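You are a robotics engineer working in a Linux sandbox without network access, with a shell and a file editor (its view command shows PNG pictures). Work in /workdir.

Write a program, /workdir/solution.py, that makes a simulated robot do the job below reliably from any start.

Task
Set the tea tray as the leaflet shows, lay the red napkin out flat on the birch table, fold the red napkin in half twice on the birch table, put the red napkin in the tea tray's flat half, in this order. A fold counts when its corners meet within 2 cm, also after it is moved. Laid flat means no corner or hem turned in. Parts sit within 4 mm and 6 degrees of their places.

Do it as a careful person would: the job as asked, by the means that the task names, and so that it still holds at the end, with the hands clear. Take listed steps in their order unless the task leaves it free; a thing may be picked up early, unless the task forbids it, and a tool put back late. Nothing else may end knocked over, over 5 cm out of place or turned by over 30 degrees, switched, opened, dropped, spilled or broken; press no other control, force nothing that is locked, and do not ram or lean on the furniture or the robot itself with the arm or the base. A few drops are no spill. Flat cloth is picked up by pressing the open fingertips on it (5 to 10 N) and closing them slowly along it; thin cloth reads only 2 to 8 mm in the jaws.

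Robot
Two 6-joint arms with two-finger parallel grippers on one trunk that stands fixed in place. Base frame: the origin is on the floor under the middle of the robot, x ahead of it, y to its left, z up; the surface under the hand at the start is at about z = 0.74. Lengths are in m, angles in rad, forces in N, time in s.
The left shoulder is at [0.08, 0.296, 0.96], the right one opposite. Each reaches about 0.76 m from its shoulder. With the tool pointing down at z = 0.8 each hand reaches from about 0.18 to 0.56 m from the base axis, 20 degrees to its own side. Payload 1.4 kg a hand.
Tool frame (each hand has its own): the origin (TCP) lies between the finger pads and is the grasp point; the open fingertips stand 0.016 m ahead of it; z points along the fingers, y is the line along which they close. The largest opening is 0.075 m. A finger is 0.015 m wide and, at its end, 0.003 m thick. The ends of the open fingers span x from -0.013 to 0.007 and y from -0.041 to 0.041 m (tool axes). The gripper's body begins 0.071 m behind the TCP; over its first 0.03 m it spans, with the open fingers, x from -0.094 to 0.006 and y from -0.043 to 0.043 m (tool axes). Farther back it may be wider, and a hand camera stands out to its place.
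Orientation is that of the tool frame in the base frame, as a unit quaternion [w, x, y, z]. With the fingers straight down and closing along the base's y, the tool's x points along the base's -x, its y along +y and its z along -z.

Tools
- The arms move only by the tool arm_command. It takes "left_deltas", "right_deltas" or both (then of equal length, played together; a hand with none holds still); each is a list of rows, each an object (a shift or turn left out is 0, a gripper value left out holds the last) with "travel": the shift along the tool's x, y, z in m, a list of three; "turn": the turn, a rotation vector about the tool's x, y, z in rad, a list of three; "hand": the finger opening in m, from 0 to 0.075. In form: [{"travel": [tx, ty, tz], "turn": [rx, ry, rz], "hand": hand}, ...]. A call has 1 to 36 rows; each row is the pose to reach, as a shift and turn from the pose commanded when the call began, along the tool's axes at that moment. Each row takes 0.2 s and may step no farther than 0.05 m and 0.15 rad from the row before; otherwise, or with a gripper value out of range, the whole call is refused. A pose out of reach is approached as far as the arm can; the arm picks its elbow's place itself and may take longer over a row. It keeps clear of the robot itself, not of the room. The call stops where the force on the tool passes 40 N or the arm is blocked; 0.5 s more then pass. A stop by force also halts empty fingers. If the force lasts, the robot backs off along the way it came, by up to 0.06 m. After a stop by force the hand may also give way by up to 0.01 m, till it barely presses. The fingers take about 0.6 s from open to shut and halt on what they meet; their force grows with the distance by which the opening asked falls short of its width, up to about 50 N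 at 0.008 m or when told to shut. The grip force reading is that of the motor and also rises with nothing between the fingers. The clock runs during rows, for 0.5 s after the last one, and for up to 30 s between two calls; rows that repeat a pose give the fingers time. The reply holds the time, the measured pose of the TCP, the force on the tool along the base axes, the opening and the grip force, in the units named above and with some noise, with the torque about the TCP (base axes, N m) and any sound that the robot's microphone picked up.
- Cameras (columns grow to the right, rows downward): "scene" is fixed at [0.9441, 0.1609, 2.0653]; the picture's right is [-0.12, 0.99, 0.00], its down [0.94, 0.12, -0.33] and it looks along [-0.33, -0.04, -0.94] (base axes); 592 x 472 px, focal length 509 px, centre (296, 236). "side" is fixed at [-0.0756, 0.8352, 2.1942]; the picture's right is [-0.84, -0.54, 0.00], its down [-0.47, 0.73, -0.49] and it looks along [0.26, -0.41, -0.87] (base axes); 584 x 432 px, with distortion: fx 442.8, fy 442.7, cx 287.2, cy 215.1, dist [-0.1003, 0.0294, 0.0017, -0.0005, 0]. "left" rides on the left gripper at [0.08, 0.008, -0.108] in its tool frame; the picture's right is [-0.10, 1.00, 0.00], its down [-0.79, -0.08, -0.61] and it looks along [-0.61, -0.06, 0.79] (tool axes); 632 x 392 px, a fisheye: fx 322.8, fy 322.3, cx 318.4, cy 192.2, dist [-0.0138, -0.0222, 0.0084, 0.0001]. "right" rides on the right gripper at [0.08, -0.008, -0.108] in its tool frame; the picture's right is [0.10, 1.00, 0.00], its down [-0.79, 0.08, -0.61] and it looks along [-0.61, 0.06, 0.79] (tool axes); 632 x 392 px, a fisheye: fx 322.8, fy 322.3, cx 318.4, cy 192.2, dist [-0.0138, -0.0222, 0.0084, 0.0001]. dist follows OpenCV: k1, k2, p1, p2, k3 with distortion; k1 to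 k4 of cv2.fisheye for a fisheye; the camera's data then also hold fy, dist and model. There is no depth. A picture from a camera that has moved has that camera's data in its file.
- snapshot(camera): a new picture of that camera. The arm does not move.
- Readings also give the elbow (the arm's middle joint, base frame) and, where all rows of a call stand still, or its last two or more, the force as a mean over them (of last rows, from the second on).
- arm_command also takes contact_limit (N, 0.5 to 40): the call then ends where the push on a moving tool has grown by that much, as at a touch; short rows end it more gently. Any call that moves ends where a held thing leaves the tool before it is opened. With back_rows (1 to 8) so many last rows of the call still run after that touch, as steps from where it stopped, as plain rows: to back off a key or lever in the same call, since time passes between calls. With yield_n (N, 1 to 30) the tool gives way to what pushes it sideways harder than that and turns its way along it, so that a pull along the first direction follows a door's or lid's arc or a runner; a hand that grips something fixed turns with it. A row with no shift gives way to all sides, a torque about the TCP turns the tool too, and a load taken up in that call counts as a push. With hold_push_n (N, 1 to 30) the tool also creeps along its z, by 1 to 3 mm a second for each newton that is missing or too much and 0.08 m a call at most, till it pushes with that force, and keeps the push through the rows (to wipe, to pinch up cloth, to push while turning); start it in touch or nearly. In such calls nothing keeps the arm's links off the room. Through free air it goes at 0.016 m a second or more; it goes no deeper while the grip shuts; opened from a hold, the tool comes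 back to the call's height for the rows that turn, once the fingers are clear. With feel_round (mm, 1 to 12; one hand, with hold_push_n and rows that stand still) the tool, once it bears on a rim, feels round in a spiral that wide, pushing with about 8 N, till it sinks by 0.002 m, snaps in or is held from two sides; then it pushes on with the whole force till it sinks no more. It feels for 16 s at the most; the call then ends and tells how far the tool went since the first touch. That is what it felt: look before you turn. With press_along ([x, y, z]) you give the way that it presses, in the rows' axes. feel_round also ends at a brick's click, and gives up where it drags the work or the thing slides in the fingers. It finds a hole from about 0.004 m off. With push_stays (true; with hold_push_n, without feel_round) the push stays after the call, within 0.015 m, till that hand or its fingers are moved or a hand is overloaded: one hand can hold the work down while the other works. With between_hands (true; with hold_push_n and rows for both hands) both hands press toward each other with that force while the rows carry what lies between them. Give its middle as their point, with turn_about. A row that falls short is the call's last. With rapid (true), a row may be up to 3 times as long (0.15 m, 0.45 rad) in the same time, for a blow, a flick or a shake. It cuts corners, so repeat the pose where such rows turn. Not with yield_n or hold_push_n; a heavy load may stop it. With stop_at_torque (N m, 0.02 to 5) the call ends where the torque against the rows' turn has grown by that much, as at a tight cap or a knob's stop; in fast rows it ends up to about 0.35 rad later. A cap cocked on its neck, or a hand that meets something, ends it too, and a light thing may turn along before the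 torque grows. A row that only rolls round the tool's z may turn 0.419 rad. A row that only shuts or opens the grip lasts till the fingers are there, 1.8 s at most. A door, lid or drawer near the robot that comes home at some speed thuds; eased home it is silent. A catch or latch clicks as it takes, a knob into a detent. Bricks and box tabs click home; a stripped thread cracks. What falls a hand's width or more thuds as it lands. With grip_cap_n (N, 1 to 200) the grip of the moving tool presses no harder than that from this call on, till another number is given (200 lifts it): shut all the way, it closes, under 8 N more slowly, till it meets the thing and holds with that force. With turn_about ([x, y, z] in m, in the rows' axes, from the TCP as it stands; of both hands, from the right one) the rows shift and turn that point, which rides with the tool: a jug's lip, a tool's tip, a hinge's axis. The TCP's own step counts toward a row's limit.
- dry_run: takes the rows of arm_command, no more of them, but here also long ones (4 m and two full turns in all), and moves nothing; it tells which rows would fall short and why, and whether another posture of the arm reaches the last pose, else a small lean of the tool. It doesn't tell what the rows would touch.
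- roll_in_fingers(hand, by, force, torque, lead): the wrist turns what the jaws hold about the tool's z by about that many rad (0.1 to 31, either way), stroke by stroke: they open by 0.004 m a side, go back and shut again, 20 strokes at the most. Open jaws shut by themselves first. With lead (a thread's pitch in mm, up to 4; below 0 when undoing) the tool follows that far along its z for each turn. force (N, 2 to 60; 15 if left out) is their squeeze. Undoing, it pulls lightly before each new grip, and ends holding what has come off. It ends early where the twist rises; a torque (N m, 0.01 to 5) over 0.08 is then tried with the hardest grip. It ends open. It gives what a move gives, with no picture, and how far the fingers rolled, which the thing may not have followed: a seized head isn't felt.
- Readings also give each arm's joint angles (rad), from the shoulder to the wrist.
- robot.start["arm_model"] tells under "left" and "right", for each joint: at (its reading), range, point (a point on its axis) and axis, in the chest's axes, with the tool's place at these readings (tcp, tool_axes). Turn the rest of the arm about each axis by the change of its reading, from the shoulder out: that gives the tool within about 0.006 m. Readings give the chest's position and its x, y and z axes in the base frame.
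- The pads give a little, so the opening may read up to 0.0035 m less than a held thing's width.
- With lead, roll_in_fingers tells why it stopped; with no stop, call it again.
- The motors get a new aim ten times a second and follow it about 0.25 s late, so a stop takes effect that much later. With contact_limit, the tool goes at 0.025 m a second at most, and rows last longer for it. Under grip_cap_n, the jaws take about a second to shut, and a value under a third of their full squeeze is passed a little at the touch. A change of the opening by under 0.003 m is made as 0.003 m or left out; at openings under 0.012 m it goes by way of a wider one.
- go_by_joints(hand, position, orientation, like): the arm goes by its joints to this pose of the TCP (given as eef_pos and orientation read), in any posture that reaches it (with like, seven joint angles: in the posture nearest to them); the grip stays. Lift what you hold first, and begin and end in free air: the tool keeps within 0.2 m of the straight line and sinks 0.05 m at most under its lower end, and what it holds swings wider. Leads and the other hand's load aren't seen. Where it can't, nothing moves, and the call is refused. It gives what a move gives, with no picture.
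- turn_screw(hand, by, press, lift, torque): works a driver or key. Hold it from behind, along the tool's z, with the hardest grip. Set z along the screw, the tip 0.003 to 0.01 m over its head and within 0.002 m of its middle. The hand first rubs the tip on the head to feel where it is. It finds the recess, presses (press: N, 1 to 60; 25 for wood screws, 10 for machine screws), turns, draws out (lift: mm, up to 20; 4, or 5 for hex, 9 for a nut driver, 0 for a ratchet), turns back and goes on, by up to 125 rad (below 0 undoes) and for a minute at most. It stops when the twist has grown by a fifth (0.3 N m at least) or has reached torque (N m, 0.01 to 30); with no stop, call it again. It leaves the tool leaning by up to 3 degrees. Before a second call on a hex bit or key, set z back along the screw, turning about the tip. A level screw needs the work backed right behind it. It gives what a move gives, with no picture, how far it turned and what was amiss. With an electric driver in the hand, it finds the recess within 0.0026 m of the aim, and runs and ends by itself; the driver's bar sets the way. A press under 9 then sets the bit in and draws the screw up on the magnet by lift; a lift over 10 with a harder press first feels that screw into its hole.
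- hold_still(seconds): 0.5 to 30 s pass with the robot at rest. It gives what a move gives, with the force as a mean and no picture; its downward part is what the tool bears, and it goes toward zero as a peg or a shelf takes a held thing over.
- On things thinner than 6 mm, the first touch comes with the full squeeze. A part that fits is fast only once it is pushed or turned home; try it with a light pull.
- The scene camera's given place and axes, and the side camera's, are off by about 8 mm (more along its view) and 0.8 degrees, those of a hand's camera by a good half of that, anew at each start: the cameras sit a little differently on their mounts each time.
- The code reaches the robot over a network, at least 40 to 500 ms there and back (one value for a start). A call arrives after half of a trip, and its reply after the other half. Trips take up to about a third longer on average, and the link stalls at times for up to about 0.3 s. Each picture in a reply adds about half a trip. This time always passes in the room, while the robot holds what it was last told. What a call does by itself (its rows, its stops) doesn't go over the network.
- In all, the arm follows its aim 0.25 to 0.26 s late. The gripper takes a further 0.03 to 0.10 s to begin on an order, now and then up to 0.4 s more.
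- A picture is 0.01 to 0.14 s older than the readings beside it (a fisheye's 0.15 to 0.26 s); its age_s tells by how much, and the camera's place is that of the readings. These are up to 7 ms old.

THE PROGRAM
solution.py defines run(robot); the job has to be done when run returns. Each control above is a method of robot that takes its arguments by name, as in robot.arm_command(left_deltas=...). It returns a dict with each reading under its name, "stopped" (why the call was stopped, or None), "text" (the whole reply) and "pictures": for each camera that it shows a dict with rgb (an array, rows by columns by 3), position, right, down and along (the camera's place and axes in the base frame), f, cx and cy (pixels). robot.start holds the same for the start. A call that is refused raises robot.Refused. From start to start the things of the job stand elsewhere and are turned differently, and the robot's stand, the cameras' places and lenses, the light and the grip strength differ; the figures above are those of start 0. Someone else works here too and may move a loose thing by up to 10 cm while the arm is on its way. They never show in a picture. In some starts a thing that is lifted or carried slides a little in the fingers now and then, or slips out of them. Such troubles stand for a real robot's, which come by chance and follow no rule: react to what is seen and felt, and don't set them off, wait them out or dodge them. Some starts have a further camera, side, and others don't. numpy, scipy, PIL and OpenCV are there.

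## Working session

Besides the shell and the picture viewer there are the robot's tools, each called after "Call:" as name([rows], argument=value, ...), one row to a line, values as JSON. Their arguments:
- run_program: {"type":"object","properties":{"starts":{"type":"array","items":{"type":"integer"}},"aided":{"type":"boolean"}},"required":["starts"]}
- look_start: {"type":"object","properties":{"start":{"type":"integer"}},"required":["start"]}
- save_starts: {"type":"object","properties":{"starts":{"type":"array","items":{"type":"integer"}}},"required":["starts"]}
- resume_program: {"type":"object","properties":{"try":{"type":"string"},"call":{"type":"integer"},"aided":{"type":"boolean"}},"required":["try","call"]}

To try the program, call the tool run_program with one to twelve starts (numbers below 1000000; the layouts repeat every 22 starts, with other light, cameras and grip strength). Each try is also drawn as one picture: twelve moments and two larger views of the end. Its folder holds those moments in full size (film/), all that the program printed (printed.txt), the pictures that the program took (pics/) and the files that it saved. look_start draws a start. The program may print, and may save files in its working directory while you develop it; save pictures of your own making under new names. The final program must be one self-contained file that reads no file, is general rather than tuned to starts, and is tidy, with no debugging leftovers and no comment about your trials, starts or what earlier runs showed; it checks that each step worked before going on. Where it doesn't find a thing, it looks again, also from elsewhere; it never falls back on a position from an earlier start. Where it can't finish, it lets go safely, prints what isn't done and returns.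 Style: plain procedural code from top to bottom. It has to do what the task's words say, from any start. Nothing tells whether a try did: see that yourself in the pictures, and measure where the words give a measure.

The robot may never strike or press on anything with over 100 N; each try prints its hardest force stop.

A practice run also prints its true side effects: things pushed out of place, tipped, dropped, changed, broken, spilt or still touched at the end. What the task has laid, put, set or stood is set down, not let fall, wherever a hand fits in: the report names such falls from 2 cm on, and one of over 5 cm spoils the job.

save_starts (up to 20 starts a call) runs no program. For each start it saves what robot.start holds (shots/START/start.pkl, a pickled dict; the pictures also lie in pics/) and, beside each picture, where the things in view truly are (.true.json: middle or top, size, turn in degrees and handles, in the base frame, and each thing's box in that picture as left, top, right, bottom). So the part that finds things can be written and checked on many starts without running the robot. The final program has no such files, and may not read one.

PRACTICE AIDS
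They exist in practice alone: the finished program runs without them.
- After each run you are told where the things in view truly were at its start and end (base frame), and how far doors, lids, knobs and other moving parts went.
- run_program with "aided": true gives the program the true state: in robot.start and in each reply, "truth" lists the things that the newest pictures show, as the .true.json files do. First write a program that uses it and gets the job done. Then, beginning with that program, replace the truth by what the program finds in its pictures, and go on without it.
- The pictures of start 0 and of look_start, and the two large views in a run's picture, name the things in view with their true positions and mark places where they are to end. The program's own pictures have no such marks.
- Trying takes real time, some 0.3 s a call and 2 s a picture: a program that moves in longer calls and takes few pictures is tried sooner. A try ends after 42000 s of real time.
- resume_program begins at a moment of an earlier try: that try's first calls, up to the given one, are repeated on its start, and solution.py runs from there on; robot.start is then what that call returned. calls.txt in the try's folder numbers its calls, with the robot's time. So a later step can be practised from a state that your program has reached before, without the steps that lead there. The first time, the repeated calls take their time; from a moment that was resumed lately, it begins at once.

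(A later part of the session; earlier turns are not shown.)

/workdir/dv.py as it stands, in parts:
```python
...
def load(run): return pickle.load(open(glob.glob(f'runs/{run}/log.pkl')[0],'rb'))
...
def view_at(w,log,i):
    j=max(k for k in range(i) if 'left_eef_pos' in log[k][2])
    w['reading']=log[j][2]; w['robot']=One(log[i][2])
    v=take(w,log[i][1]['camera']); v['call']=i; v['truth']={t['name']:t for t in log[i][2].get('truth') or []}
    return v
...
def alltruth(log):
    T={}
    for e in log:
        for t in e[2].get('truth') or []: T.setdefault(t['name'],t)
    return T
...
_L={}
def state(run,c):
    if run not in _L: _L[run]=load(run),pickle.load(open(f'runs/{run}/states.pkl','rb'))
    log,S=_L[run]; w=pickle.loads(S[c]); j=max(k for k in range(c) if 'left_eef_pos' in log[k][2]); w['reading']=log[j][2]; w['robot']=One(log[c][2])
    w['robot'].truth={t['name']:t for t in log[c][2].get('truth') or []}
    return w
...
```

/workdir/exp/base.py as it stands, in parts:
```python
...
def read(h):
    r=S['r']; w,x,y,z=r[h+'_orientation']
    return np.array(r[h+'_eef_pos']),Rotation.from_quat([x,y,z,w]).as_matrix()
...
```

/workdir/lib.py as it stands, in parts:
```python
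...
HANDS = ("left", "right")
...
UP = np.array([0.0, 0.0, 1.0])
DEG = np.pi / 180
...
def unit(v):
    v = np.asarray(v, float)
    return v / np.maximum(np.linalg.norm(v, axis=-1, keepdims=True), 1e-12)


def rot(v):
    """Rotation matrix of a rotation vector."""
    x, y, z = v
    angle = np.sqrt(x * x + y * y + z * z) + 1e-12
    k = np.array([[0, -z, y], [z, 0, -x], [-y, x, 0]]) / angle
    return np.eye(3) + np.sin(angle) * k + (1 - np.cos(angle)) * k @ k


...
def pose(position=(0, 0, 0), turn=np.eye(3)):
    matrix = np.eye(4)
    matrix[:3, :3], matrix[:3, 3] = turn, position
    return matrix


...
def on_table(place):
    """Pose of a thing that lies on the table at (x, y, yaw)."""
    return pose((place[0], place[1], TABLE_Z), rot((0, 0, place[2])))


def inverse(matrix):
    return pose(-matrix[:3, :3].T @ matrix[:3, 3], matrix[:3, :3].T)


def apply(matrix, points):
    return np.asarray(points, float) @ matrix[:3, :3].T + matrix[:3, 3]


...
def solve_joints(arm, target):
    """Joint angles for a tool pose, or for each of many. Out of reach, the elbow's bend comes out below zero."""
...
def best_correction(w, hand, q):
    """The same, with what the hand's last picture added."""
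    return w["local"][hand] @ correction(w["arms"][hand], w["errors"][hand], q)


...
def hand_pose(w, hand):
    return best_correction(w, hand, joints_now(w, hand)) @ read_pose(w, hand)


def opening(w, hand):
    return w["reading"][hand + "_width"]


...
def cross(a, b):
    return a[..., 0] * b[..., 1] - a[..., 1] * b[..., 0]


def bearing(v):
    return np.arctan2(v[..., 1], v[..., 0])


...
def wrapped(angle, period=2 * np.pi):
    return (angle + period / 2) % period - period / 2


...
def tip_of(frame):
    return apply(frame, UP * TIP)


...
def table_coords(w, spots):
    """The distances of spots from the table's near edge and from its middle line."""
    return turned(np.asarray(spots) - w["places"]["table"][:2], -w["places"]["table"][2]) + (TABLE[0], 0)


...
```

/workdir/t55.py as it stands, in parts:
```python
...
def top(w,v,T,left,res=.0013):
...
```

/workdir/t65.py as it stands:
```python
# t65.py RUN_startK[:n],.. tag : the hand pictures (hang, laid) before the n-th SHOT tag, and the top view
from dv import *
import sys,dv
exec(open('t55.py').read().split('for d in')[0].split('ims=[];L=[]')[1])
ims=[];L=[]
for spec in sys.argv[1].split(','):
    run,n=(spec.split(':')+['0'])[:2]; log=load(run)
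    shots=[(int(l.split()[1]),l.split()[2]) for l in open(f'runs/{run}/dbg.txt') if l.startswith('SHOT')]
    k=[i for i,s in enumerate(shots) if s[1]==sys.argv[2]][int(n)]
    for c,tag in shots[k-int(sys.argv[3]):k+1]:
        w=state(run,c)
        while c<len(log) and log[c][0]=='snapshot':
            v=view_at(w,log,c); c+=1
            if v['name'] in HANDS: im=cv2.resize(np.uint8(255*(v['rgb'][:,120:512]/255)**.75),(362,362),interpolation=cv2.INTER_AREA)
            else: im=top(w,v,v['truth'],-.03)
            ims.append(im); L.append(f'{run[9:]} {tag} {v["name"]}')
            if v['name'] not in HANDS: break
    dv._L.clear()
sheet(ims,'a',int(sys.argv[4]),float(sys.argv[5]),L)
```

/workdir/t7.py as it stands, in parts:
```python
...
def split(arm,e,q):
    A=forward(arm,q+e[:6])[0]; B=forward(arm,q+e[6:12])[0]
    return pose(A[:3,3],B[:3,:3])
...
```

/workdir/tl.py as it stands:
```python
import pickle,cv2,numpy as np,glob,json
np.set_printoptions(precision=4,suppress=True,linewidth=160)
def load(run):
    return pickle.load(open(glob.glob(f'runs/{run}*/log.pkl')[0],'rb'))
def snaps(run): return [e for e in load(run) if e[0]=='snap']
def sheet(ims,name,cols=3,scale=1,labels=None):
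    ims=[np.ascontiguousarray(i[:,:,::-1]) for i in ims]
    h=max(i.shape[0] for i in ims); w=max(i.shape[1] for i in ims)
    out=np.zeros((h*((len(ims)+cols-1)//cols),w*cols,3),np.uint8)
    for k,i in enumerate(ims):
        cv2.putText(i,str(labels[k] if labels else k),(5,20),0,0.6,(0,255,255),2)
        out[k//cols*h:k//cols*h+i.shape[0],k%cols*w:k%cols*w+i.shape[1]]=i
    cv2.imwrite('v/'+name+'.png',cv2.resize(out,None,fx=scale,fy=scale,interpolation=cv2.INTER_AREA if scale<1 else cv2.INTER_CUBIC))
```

```bash
cd /workdir && cat > t67.py <<'EOF'
# t67.py RUN_startK[:n] tag : tip paths of the calls between the last 'flat/fold1' shot and tag, along / across the trail
from dv import *
import sys
for spec in sys.argv[1].split(','):
    run,n=(spec.split(':')+['0'])[:2]; log=load(run)
    shots=[(int(l.split()[1]),l.split()[2]) for l in open(f'runs/{run}/dbg.txt') if l.startswith('SHOT')]
    k=[i for i,s in enumerate(shots) if s[1]==sys.argv[2]][int(n)]
    c0,c1=shots[k-2][0],shots[k-1][0]
    w=state(run,shots[k][0]); tr=w['trail']; 
    w1=state(run,c1); end={h:tip_of(hand_pose(w1,h)) for h in HANDS}
    w=state(run,c0)
    print(run,c0,c1,'trail',round(bearing(tr)/DEG))
    for c in range(c0,c1):
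        name,a,r=log[c]
        if name!='arm_command': continue
        for h in HANDS:
            P=[]
            for row in a[h+'_deltas']:
                T=w['commanded'][h]@pose(row['travel'],rot(row['turn']))
                T=best_correction(w,h,solve_joints(w['arms'][h],T))@T
                p=tip_of(T); d=p-end[h]
                P.append((round(1000*d[:2]@tr),round(1000*cross(tr,d[:2])),round(1000*(p[2]-.74)),round(np.arcsin(T[:2,2]@tr)/DEG),round(wrapped(bearing(T[:2,1])-bearing(tr),np.pi)/DEG)))
            print('  ',c,h,P[::2]+P[-1:])
        break
EOF
python3 t67.py 111_start226,111_start232,111_start236,111_start238 fold1 | sed 's/np.int64//g; s/, /,/g'
```

```text
111_start226 147 150 trail -60
   149 left [(192,9,173,69,9),(176,8,147,64,12),(155,8,126,57,14),(135,8,104,51,16),(114,8,82,44,17),(93,8,61,42,17),(71,8,39,39,18),(50,8,20,36,18),(20,8,14,36,18),(-2,8,10,36,18),(-2,8,10,36,18),(-2,8,10,36,18)]
   149 right [(189,-11,170,34,1),(174,-12,145,34,0),(153,-12,124,34,0),(132,-12,102,34,0),(111,-12,80,34,0),(90,-12,59,34,0),(69,-12,37,34,0),(47,-12,17,34,0),(18,-12,12,34,0),(-4,-12,8,34,0),(-4,-12,8,34,0),(-4,-12,8,34,0)]
111_start232 255 258 trail -45
   257 left [(189,20,171,65,-6),(177,20,149,62,-4),(156,20,127,55,-2),(136,20,106,48,-1),(115,20,85,41,0),(93,20,63,38,0),(72,20,41,35,0),(50,20,20,32,0),(20,20,14,32,0),(-3,20,10,32,0),(-3,20,10,32,0),(-3,20,10,32,0)]
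   257 right [(182,-12,174,23,-18),(166,-12,149,23,-18),(145,-12,127,23,-18),(125,-12,106,23,-18),(104,-12,85,23,-18),(83,-12,63,23,-18),(61,-12,41,23,-18),(39,-12,19,23,-18),(9,-12,14,23,-18),(-14,-12,10,23,-18),(-14,-12,10,23,-18),(-14,-12,10,23,-18)]
111_start236 178 181 trail -75
   180 left [(190,4,172,53,-27),(177,4,152,49,-9),(155,5,129,46,2),(134,5,107,42,8),(112,4,84,37,12),(90,4,62,35,14),(69,4,40,33,15),(46,4,19,30,16),(16,4,13,29,17),(-7,4,9,27,18),(-7,4,9,27,18),(-7,4,9,27,18)]
   180 right [(194,-12,175,22,19),(184,-12,153,23,18),(162,-12,131,23,18),(141,-12,108,23,18),(119,-12,86,23,18),(98,-12,64,23,18),(76,-12,41,23,18),(54,-12,20,23,18),(23,-12,14,23,18),(1,-12,10,23,18),(1,-12,10,23,18),(1,-12,10,23,18)]
111_start238 216 219 trail -60
   218 left [(190,13,174,72,-63),(184,12,161,67,-32),(167,11,142,66,-32),(146,11,119,68,-40),(125,11,97,70,-51),(104,11,75,69,-44),(82,11,53,63,-24),(60,11,30,56,-14),(33,11,17,52,-10),(3,11,11,49,-8),(-5,11,10,49,-8),(-5,11,10,49,-8)]
   218 right [(182,-5,176,25,-20),(174,-6,161,23,-18),(157,-7,141,23,-18),(136,-7,119,23,-18),(115,-7,97,23,-18),(93,-7,75,23,-18),(71,-7,53,23,-18),(49,-7,30,23,-18),(23,-7,17,23,-18),(-8,-7,11,23,-18),(-15,-7,10,23,-18),(-15,-7,10,23,-18)]
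```

```bash
cd /workdir && cat > t68.py <<'EOF'
# t68.py RUN_startK:call,... cols scale : full hand pictures at snapshots from call on
from dv import *
import sys
ims=[];L=[]
for spec in sys.argv[1].split(','):
    run,c=spec.split(':'); c=int(c); log=load(run)
    while log[c][0]=='snapshot':
        p=log[c][2]['pictures'][log[c][1]['camera']]; w=state(run,int(spec.split(':')[1])); v=view_at(w,log,c)
        ims.append(np.uint8(255*(v['rgb'][:330,100:532]/255)**.75)); L.append(f'{run[9:]} {c} {v["name"]}'); c+=1
sheet(ims,'a',int(sys.argv[2]),float(sys.argv[3]),L)
EOF
python3 t68.py 111_start232:258,111_start236:181,111_start238:219 3 1.4
```

```text
(no output)
```

View /workdir/v/a.png

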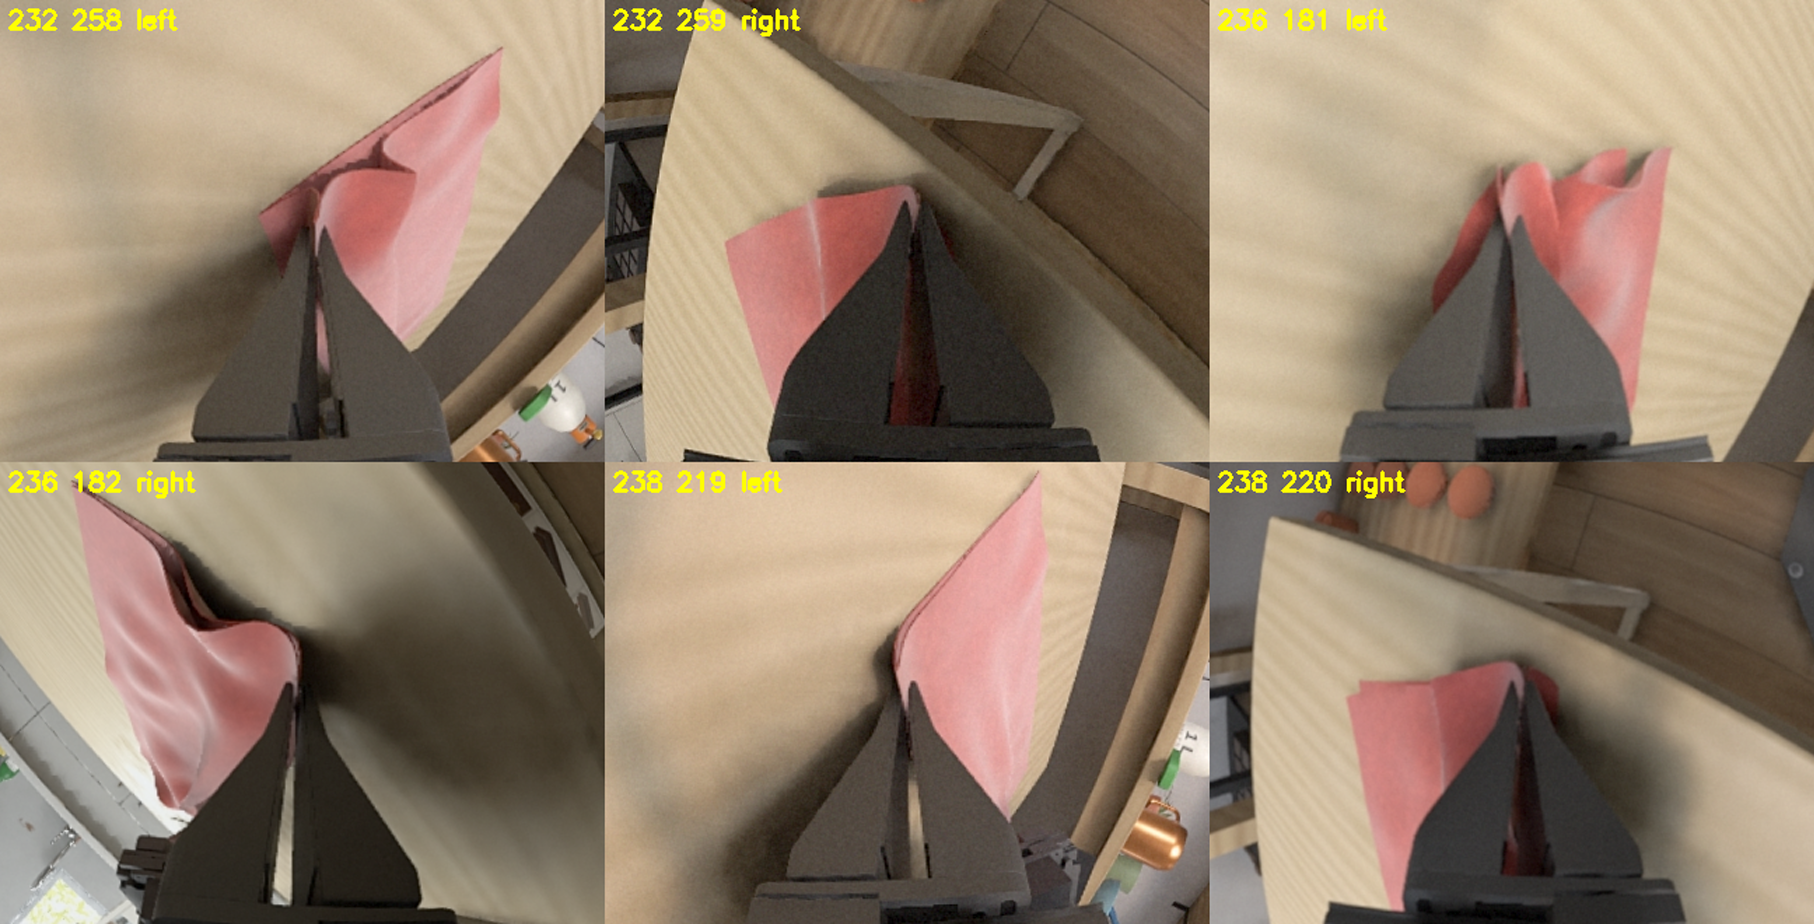

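```bash
cd /workdir && cat > t69.py <<'EOF'
# t69.py RUN tag : true corners relative to the nearest hand's tip (along trail, outward, z) at hang and laid
from dv import *
import sys,dv
for d in sorted(glob.glob(f'runs/{sys.argv[1]}*')):
    run=d[5:]; log=load(run); lines=open(d+'/dbg.txt').read().split('\n')
    shots=[(int(l.split()[1]),l.split()[2]) for l in lines if l.startswith('SHOT')]
    for k in [i for i,s in enumerate(shots) if s[1]==sys.argv[2] and shots[i-1][1]=='laid']:
        tr=state(run,shots[k][0])['trail']; out=[]
        for c,tag in shots[k-2:k]:
            w=state(run,c); T=w['robot'].truth
            if 'red napkin' not in T: T={t['name']:t for t in log[c+1][2].get('truth') or []}
            if 'red napkin' not in T: out.append('?'); continue
            TT=alltruth(log)
            C=apply(on_table(w['places']['table'])@inverse(on_table(np.r_[TT['birch table']['top'][:2],0])),T['red napkin']['own_corners'])
            tips={h:tip_of(hand_pose(w,h)) for h in HANDS}; al=unit(tips['left']-tips['right'])
            order=np.argsort(-C@al); s=[]
            for j,i in enumerate(order):
                h='left' if j<2 else 'right'; dd=C[i]-tips[h]
                s.append('%d,%d,%d'%(1000*dd[:2]@tr,1000*dd@al*(1 if j<2 else -1),1000*dd[2]))
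            out.append(tag+' '+' '.join(s))
        print(run[9:],' | '.join(out))
    dv._L.clear()
EOF
python3 t69.py 111 fold1; python3 t69.py 111 fold2
```

```text
220 hang 21,23,-108 7,19,-130 25,-5,-124 0,3,-137 | laid 131,15,-4 135,14,-4 135,7,4 130,15,-3
221 hang 16,28,-115 12,20,-135 28,-8,-133 -2,4,-143 | laid 121,28,-5 132,23,-5 140,-2,11 141,10,-4
222 hang 32,22,-115 14,19,-124 27,-11,-129 3,-5,-139 | laid 134,16,-8 133,15,-9 139,8,-2 113,16,-7
223 hang 23,31,-111 7,27,-131 22,-10,-129 4,0,-142 | laid 131,16,-3 97,5,-11 118,9,-3 111,16,-9
224 hang -4,31,-103 11,21,-117 14,2,-138 15,11,-127 | laid 60,34,-8 121,18,-8 108,0,-9 127,8,-9
226 hang 16,28,-116 6,19,-137 19,-2,-133 0,8,-143 | laid 130,30,-3 136,25,-3 143,6,-3 145,15,-7
228 hang 28,19,-114 15,17,-130 17,-6,-131 -8,0,-137 | laid 123,16,-5 129,6,-6 128,12,-3 107,22,-5
230 hang 29,18,-113 6,15,-136 13,2,-129 4,6,-140 | laid 122,18,1 135,15,-1 143,5,-5 144,12,-6
232 hang 20,17,-130 43,17,-111 15,-5,-130 -10,-4,-137 | laid 112,18,-7 104,18,-7 127,10,-5 102,14,-5
232 hang 12,27,-106 12,23,-131 6,-12,-124 4,1,-139 | laid 108,31,-3 118,25,-3 133,4,-3 139,14,-4
234 hang 11,23,-116 0,13,-131 21,-7,-130 0,-6,-138 | laid 132,22,-2 102,-10,-2 138,4,-4 142,4,-3
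234 hang -29,21,-127 10,1,-106 17,0,-130 -3,7,-140 | laid 111,21,-2 92,21,-2 140,6,-4 142,11,-5
234 hang -20,31,-118 1,24,-104 14,6,-130 -3,8,-133 | laid 66,32,-7 116,28,-7 106,8,-7 130,13,-8
236 hang -23,26,-126 18,21,-102 7,-8,-131 -10,13,-142 | laid 86,37,-4 57,31,-6 137,-5,-10 132,-3,-8
238 hang 21,31,-105 10,27,-127 20,-6,-130 -2,0,-142 | laid 130,18,-7 133,15,-7 123,14,-9 111,21,-11
238 hang 29,27,-103 31,13,-122 19,-7,-129 1,0,-140 | laid 128,13,-6 131,11,-7 125,10,-9 112,18,-8
220 hang 1,-79,-111 -23,-80,-121 -13,0,-127 -21,7,-126 | laid 78,-81,0 86,-95,-9 72,18,-14 81,21,-14
221 hang 11,-94,-136 38,-100,-97 5,34,-132 11,35,-132 | laid 83,-116,-14 74,-119,-4 83,44,-11 81,64,-12
222 hang 21,-110,-130 26,-115,-116 15,38,-121 22,40,-123 | laid 90,-81,-5 87,-83,-5 86,9,5 88,9,-6
223 hang 7,-93,-113 16,-97,-105 7,22,-130 -3,45,-121 | laid 66,-127,-1 80,-132,-9 59,55,-1 55,80,-17
226 hang 34,-98,-114 0,-101,-131 6,21,-133 -14,25,-125 | laid 73,-122,-15 73,-131,-11 61,44,-15 75,46,-15
228 hang 14,-88,-139 10,-90,-143 17,14,-125 -2,25,-132 | laid 91,-97,-15 89,-109,-15 79,31,-19 82,36,-14
230 hang 5,-89,-121 -14,-89,-128 6,16,-137 -3,20,-135 | laid 85,-89,-10 89,-95,-9 91,21,-11 87,22,-10
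234 hang 10,-79,-121 5,-87,-118 4,10,-130 -17,20,-125 | laid 87,-72,-7 91,-87,-8 86,8,-10 83,16,-12
234 hang 2,-59,-126 15,-67,-118 12,6,-120 21,16,-124 | laid 65,-62,-8 84,-101,-13 83,30,-9 82,31,-10
238 hang 31,-57,-121 -4,-57,-143 5,-5,-143 -3,0,-144 | laid 85,-60,-5 97,-68,20 85,3,-1 95,11,-12
238 hang 29,-84,-134 1,-88,-140 0,19,-146 36,26,-146 | laid 95,-92,-12 106,-95,-12 94,50,-10 101,61,-11
```

```bash
cd /workdir && python3 t65.py 111_start222,111_start226,111_start230,111_start221,111_start220 fold2 4 7 0.75
```

```text
(no output)
```

View /workdir/v/a.png

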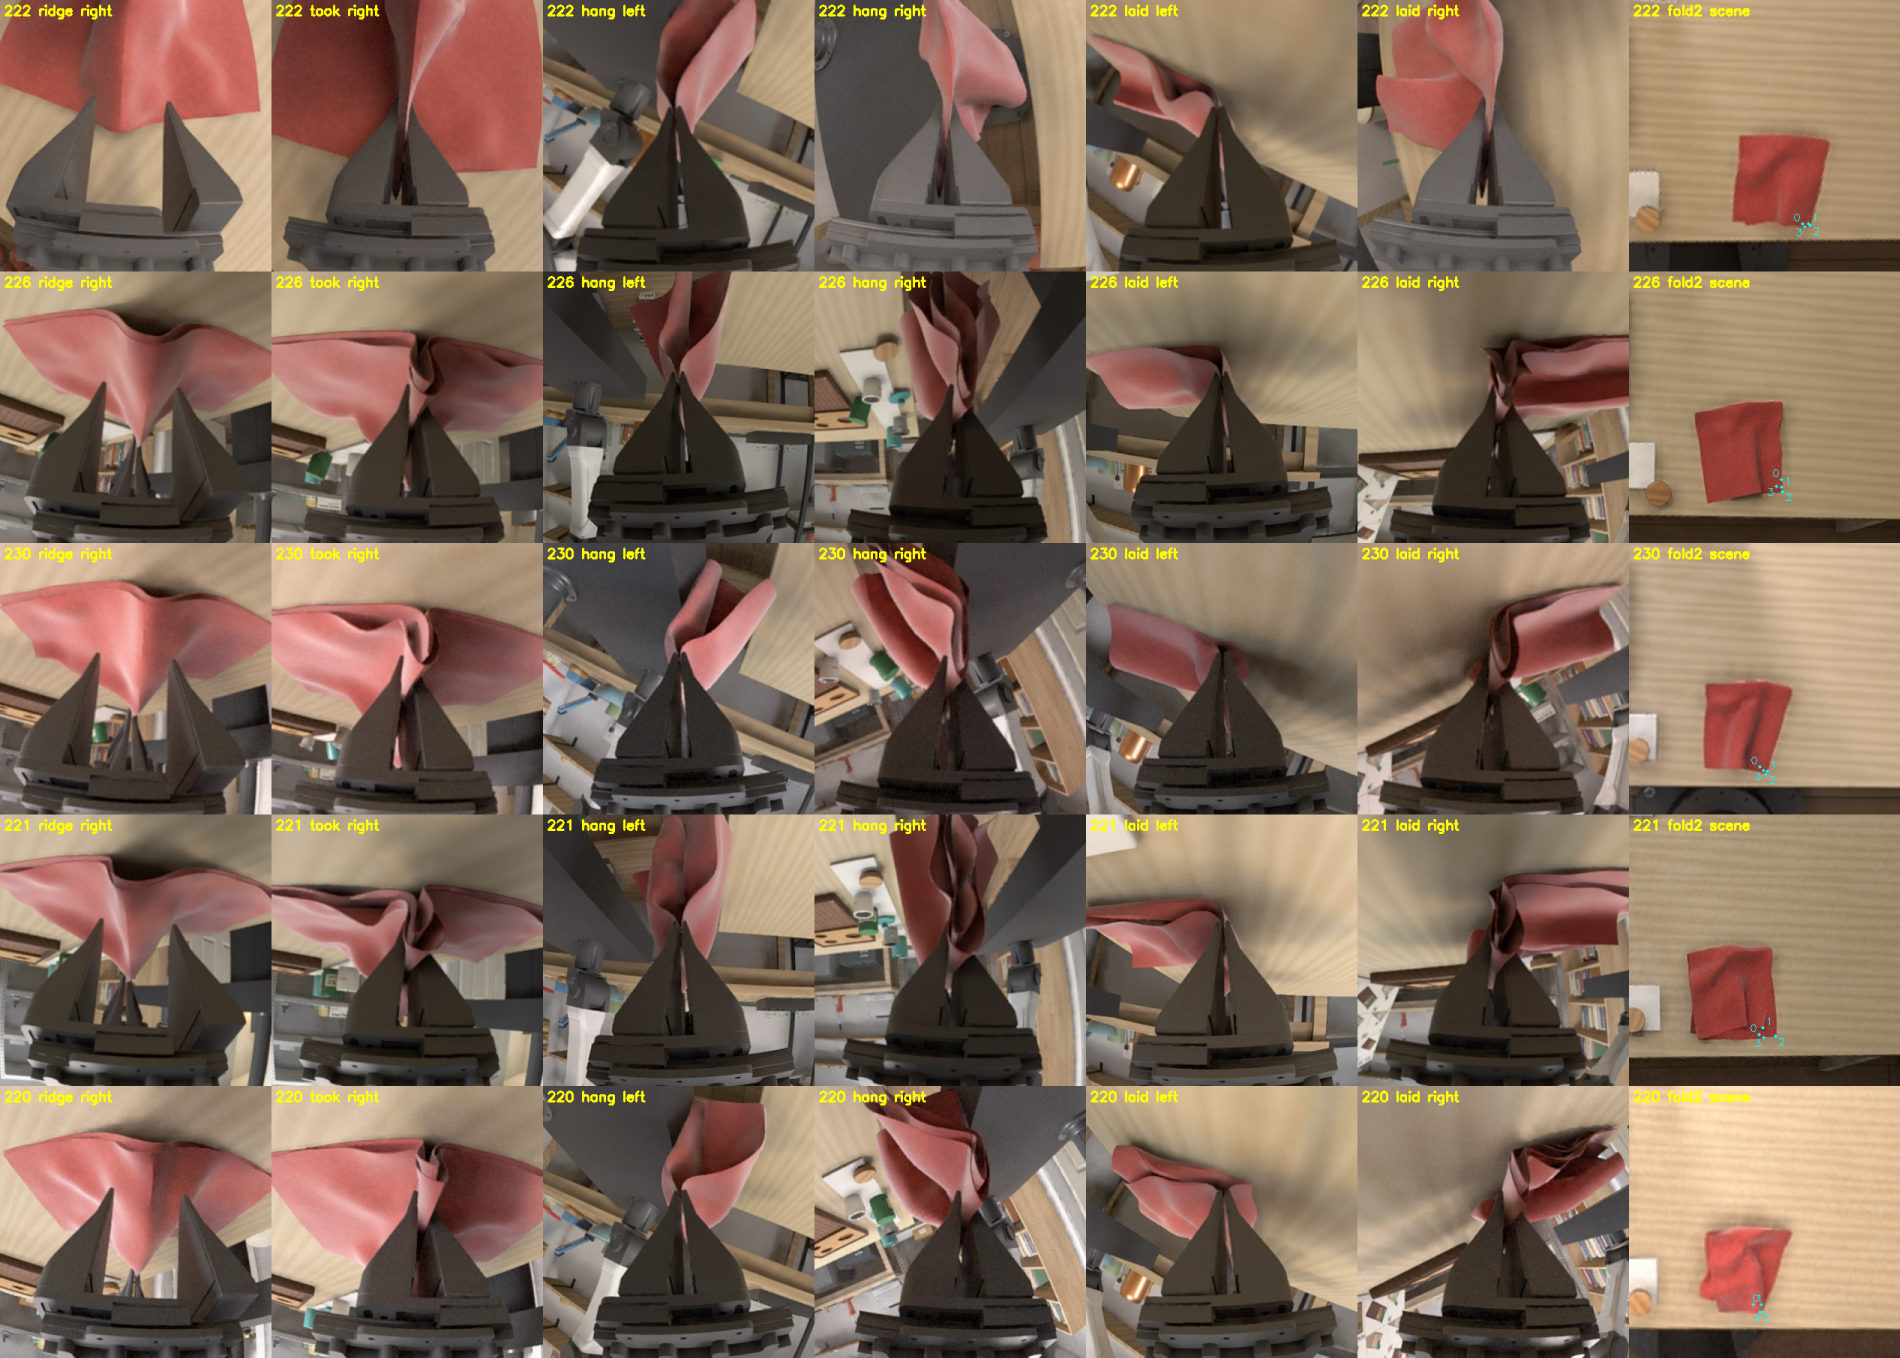

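```bash
cd /workdir && cat > t70.py <<'EOF'
# t70.py RUN : fold 2, true corners relative to the right tip (across, outward, z), hands' in-plane angles
from dv import *
import sys,dv
for d in sorted(glob.glob(f'runs/{sys.argv[1]}*')):
    run=d[5:]; log=load(run); lines=open(d+'/dbg.txt').read().split('\n')
    shots=[(int(l.split()[1]),l.split()[2]) for l in lines if l.startswith('SHOT')]
    TT=alltruth(log)
    for k in [i for i,s in enumerate(shots) if s[1]=='ridge']:
        print(run[9:])
        for c,tag in shots[k:k+4]:
            w=state(run,c); T=w['robot'].truth
            if 'red napkin' not in T: T={t['name']:t for t in log[c+1][2].get('truth') or []}
            if 'red napkin' not in T: continue
            C=apply(on_table(w['places']['table'])@inverse(on_table(np.r_[TT['birch table']['top'][:2],0])),T['red napkin']['own_corners'])
            P={h:hand_pose(w,h) for h in HANDS}; tips={h:tip_of(P[h]) for h in HANDS}; out=unit((tips['right']-tips['left'])*(1,1,0)); ac=np.cross(UP,out)
            print('  %-5s'%tag,' '.join('%4d,%3d,%4d '%(1000*(p-tips['right'])@ac,1000*(p-tips['right'])@out,1000*(p-tips['right'])[2]) for p in C),'span %d'%(1000*(tips['right']-tips['left'])@out),'z',[round(1000*(tips[h][2]-.74)) for h in HANDS],'outlean',[round(np.arcsin(P[h][:3,2]@out)/DEG) for h in HANDS],'tip',[round(np.arcsin(P[h][:3,2]@ac)/DEG) for h in HANDS],'u %.3f'%table_coords(w,tips['right'][:2])[0], 'w %.1f'%(1000*opening(w,'right')))
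    dv._L.clear()
EOF
python3 t70.py 111_start22; python3 t70.py 111_start230
```

```text
220
  ridge  145,-15, -56  -138,-16, -47  -145,-20, -56   145,-12, -56  span 112 z [64, 58] outlean [49, -20] tip [-1, 0] u 0.227 w 45.0
  took   120, 27,  -7  -112, 29,   1  -118, 27,  -7   120, 31,  -7  span 72 z [65, 8] outlean [49, -20] tip [-1, 1] u 0.207 w 3.5
  hang    39,  1,-122     3,  0,-112    19,  1,-127    30,  8,-126  span 80 z [181, 182] outlean [34, -39] tip [-22, -25] u -0.027 w 3.4
  laid  -101, 19, -14  -104,  4,  -3  -114, 18, -12  -113, 22, -14  span 77 z [13, 15] outlean [34, -39] tip [-22, -26] u 0.149 w 3.6
221
  ridge  145, -9, -45  -130, -4, -30  -142, -5, -46   141,  0, -45  span 104 z [61, 48] outlean [30, -40] tip [-1, 1] u 0.174 w 44.9
  took   117, 31,  -8   -95, 37,   6  -118, 33,  -8   115, 36,  -8  span 72 z [62, 10] outlean [30, -40] tip [0, 0] u 0.156 w 2.5
  hang    -5, 32,-132   -49, 23, -96   -13, 34,-132   -11, 17,-135  span 75 z [186, 185] outlean [34, -40] tip [-6, -10] u -0.043 w 2.5
  laid  -111, 36, -12   -98, 40,  -2  -111, 64, -12  -116, 43, -11  span 79 z [16, 13] outlean [33, -40] tip [-6, -10] u 0.151 w 2.5
222
  ridge  139,  0, -56  -144,-29, -50  -148,-40, -57   136, -1, -57  span 114 z [61, 59] outlean [40, -30] tip [-2, 2] u 0.213 w 45.1
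  took   114, 40,  -9  -115, 25,  -2  -118, 20,  -9   114, 37,  -9  span 72 z [63, 10] outlean [40, -30] tip [-1, 0] u 0.187 w 3.3
  hang   -19, 36,-121   -29, 32,-115   -28, 38,-123   -22, 27,-129  span 80 z [184, 183] outlean [43, -31] tip [-19, -18] u -0.037 w 3.0
  laid  -121,  3,  -5  -122,  9,   5  -125,  9,  -6  -126,  1,  -5  span 80 z [14, 15] outlean [42, -30] tip [-22, -20] u 0.150 w 3.3
223
  ridge  145,-15, -62  -133,-13, -55  -144,-17, -62   120,-29, -62  span 109 z [60, 63] outlean [31, -41] tip [-1, 0] u 0.174 w 44.9
  took   121, 35, -10   -86, 34,  -4  -103, 34, -10    99, 17, -10  span 70 z [61, 12] outlean [31, -40] tip [0, -1] u 0.167 w 3.3
  hang     7, 53,-121   -16, 19,-110    -9, 29,-130    -3, 15,-118  span 84 z [180, 185] outlean [33, -39] tip [-23, -25] u -0.029 w 3.0
  laid   -71, 82, -17   -82, 48,  -8  -101, 53, -16   -79, 55,  -1  span 79 z [11, 18] outlean [34, -39] tip [-22, -27] u 0.149 w 3.0
226
  ridge  136, -2, -60  -139,-26, -56  -149,-27, -60   132,  3, -60  span 118 z [61, 62] outlean [40, -29] tip [-4, 5] u 0.214 w 44.8
  took   117, 41, -12  -108, 30,  -8  -116, 32, -12   115, 44, -12  span 75 z [62, 14] outlean [41, -30] tip [-2, 2] u 0.185 w 3.2
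  hang    21, 25,-125   -45, 14,-114    -8, 21,-133     3, 17,-131  span 84 z [185, 185] outlean [42, -30] tip [-5, -10] u -0.042 w 2.8
  laid   -85, 44, -15   -98, 43, -11  -105, 46, -15   -97, 34, -15  span 87 z [16, 16] outlean [42, -30] tip [-5, -10] u 0.153 w 2.8
228
  ridge  138, 10, -27  -153,-29, -24  -159,-43, -27   133, 14, -27  span 103 z [62, 29] outlean [40, -26] tip [-3, 6] u 0.208 w 44.8
  took   120, 32,  -9  -114, 33,  -7  -118, 26, -10   121, 33, -10  span 67 z [63, 12] outlean [40, -30] tip [1, 0] u 0.174 w 2.8
  hang     4, 21,-132   -23,  9,-125   -16,  4,-136   -11,  6,-140  span 79 z [183, 181] outlean [41, -29] tip [-5, -10] u -0.043 w 2.8
  laid  -110, 32, -19  -115, 37, -14  -121, 31, -19  -126, 19, -19  span 79 z [17, 20] outlean [42, -31] tip [-5, -10] u 0.153 w 2.9
230
  ridge  143,-15, -58  -144,-20, -60  -150,-21, -61   143, -3, -61  span 115 z [60, 62] outlean [40, -30] tip [-2, 2] u 0.271 w 45.1
  took   116, 37,  -5  -118, 29,  -7  -123, 30,  -8   117, 42,  -8  span 74 z [62, 9] outlean [41, -30] tip [-2, 1] u 0.247 w 3.4
  hang    21, 14,-131    -6, 13,-124    -8, 20,-137     5, 24,-135  span 79 z [181, 183] outlean [33, -40] tip [-24, -23] u -0.036 w 3.4
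  laid  -116, 10, -13  -123, 23, -10  -128, 22, -11  -122, 16, -12  span 79 z [12, 15] outlean [33, -40] tip [-24, -24] u 0.152 w 3.9
```

```bash
cd /workdir && python3 - <<'EOF'
import glob
from dv import *
specs=[]
for s in (221,222,226,228):
    for l in open(f'runs/111_start{s}/dbg.txt'):
        if l.startswith('SHOT') and l.split()[2]=='close': specs.append(f'111_start{s}:{l.split()[1]}')
open('o1.txt','w').write(','.join(specs))
print(specs)
EOF
python3 t68.py $(cat o1.txt) 4 1.1; grep -A8 "^FOLD1" runs/111_start224/dbg.txt runs/111_start236/dbg.txt | cut -c1-200
```

```text
['111_start221:365', '111_start221:369', '111_start222:354', '111_start222:358', '111_start226:214', '111_start226:218', '111_start228:320', '111_start228:324']
runs/111_start224/dbg.txt:FOLD1 10:315 20:331 21:21 30:72 31:295 32:307 [155. 302. 150. 321.] 26 0.508
runs/111_start224/dbg.txt-CHECKPOINT fold1_480 call 480 t 886.7
runs/111_start224/dbg.txt-  hem 1 [[0.08, -0.33], [0.33, -0.15]] -inf None
runs/111_start224/dbg.txt-  shake 0.61 {'r': [(30, 40), (30, 40)]}
runs/111_start224/dbg.txt-  look 484 [  0.97 257.     0.72  38.  ] [ 0.2  2.3  0.1 -2.4  1.7 -1.2  0.  -0.   0.2  0.   0. ]
runs/111_start224/dbg.txt-  cloth shift right [-2. -2.] 0.98 0.85
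runs/111_start224/dbg.txt-  above {'r': array([-1.8, -2.7, 28. ])}
runs/111_start224/dbg.txt-  press {'r': (array([-0.2,  1.4, -1.8]), 7.2, 0.5)}
runs/111_start224/dbg.txt-  press {'r': (array([ 2.1,  2.2, -2.7]), 8.4, 0.6)}
--
runs/111_start236/dbg.txt:FOLD1 10:312 20:311 21:5 30:52 31:311 32:311 [159. 309. 107. 309.] 16 0.433
runs/111_start236/dbg.txt-CHECKPOINT fold1_191 call 191 t 346.1
runs/111_start236/dbg.txt-  hem 1 [[0.12, -0.35], [0.4, -0.24]] -inf None
runs/111_start236/dbg.txt-  shake 0.61 {'r': [(15, 40), (15, 20)]}
runs/111_start236/dbg.txt-  look 195 [ 1.   85.    0.61 37.  ] [ 0.3  1.   1.1 -7.5  4.3 -5.4 -0.   0.  -1.1  0.   0. ]
runs/111_start236/dbg.txt-  cloth shift right [-2. -4.] 0.9 0.72
runs/111_start236/dbg.txt-  above {'r': array([-1.8,  2.3, 26.6])}
runs/111_start236/dbg.txt-  press {'r': (array([-2.8,  0.2, -1.7]), 4.7, 0.0)}
runs/111_start236/dbg.txt-  press {'r': (array([ 1.5,  2. , -2.7]), 8.5, 0.4)}
```

View /workdir/v/a.png

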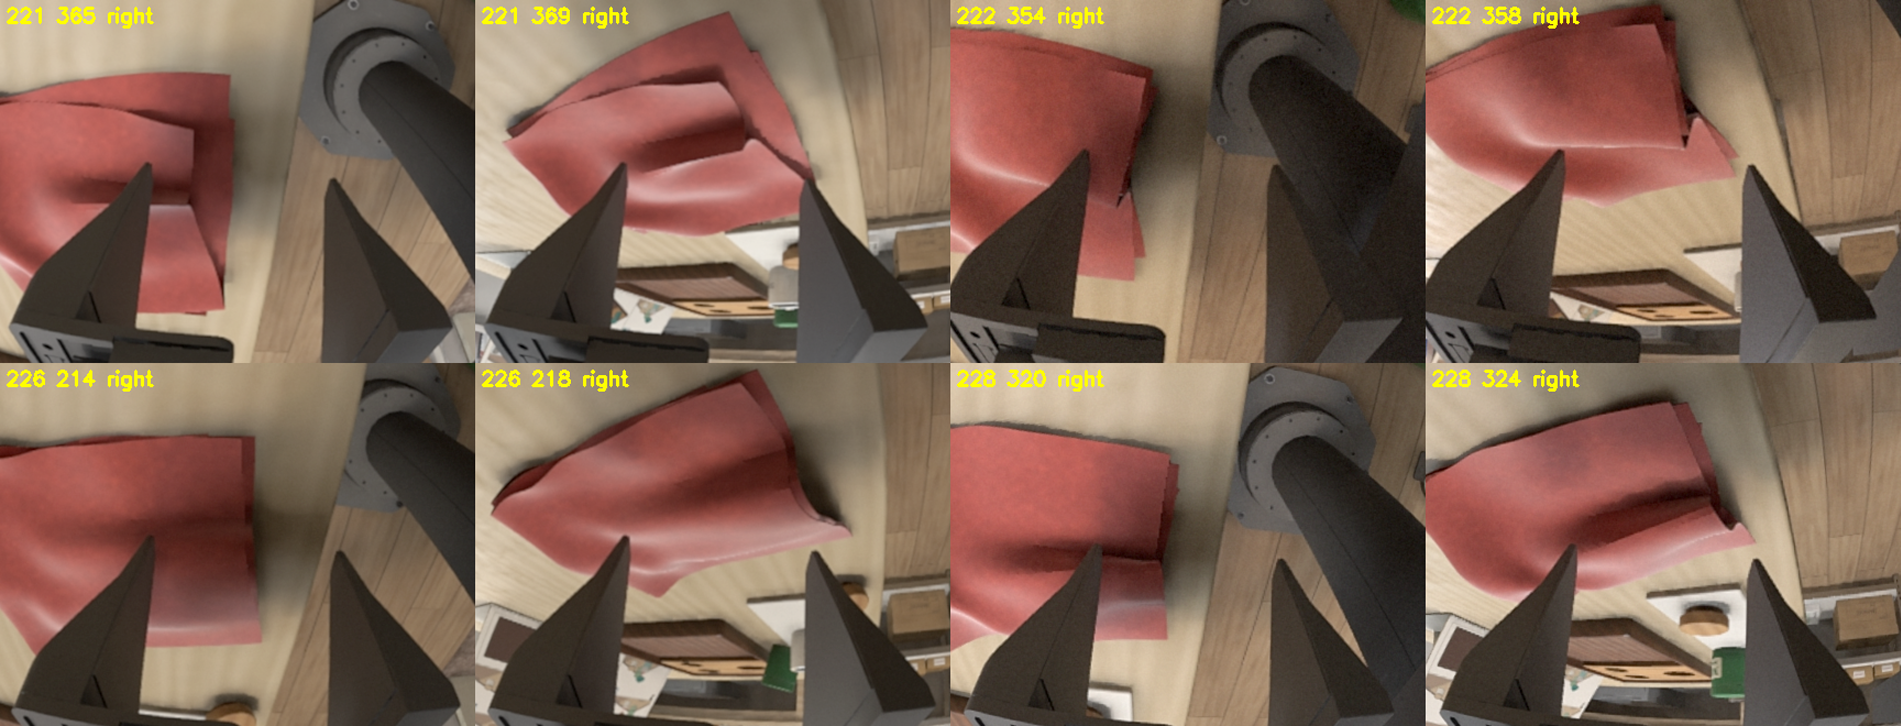

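```bash
cd /workdir && cat > t71.py <<'EOF'
# t71.py RUN_startK:first:last,.. cols scale : top views at the FLAT steps
from dv import *
import sys,dv,re
exec(open('t55.py').read().split('for d in')[0].split('ims=[];L=[]')[1])
ims=[];L=[]
for spec in sys.argv[1].split(','):
    run,a,b=spec.split(':'); log=load(run); lines=open(f'runs/{run}/dbg.txt').read().split('\n')
    S=[int(l.split()[1]) for l in lines if l.startswith('SHOT') and l.split()[2]=='flat']; F=[l for l in lines if l.startswith('FLAT')]
    for n in range(int(a),min(int(b),len(S))):
        c=S[n]; w=state(run,c); v=view_at(w,log,c); ims.append(top(w,v,v['truth'],-.02)); L.append(f"{run[9:]} {n} {(re.findall(chr(39)+'(.+?)'+chr(39),F[n]) or ['-'])[0]}")
    dv._L.clear()
sheet(ims,'a',int(sys.argv[2]),float(sys.argv[3]),L)
EOF
python3 t71.py 111_start223:11:35,111_start236:7:31 8 0.62
```

```text
(no output)
```

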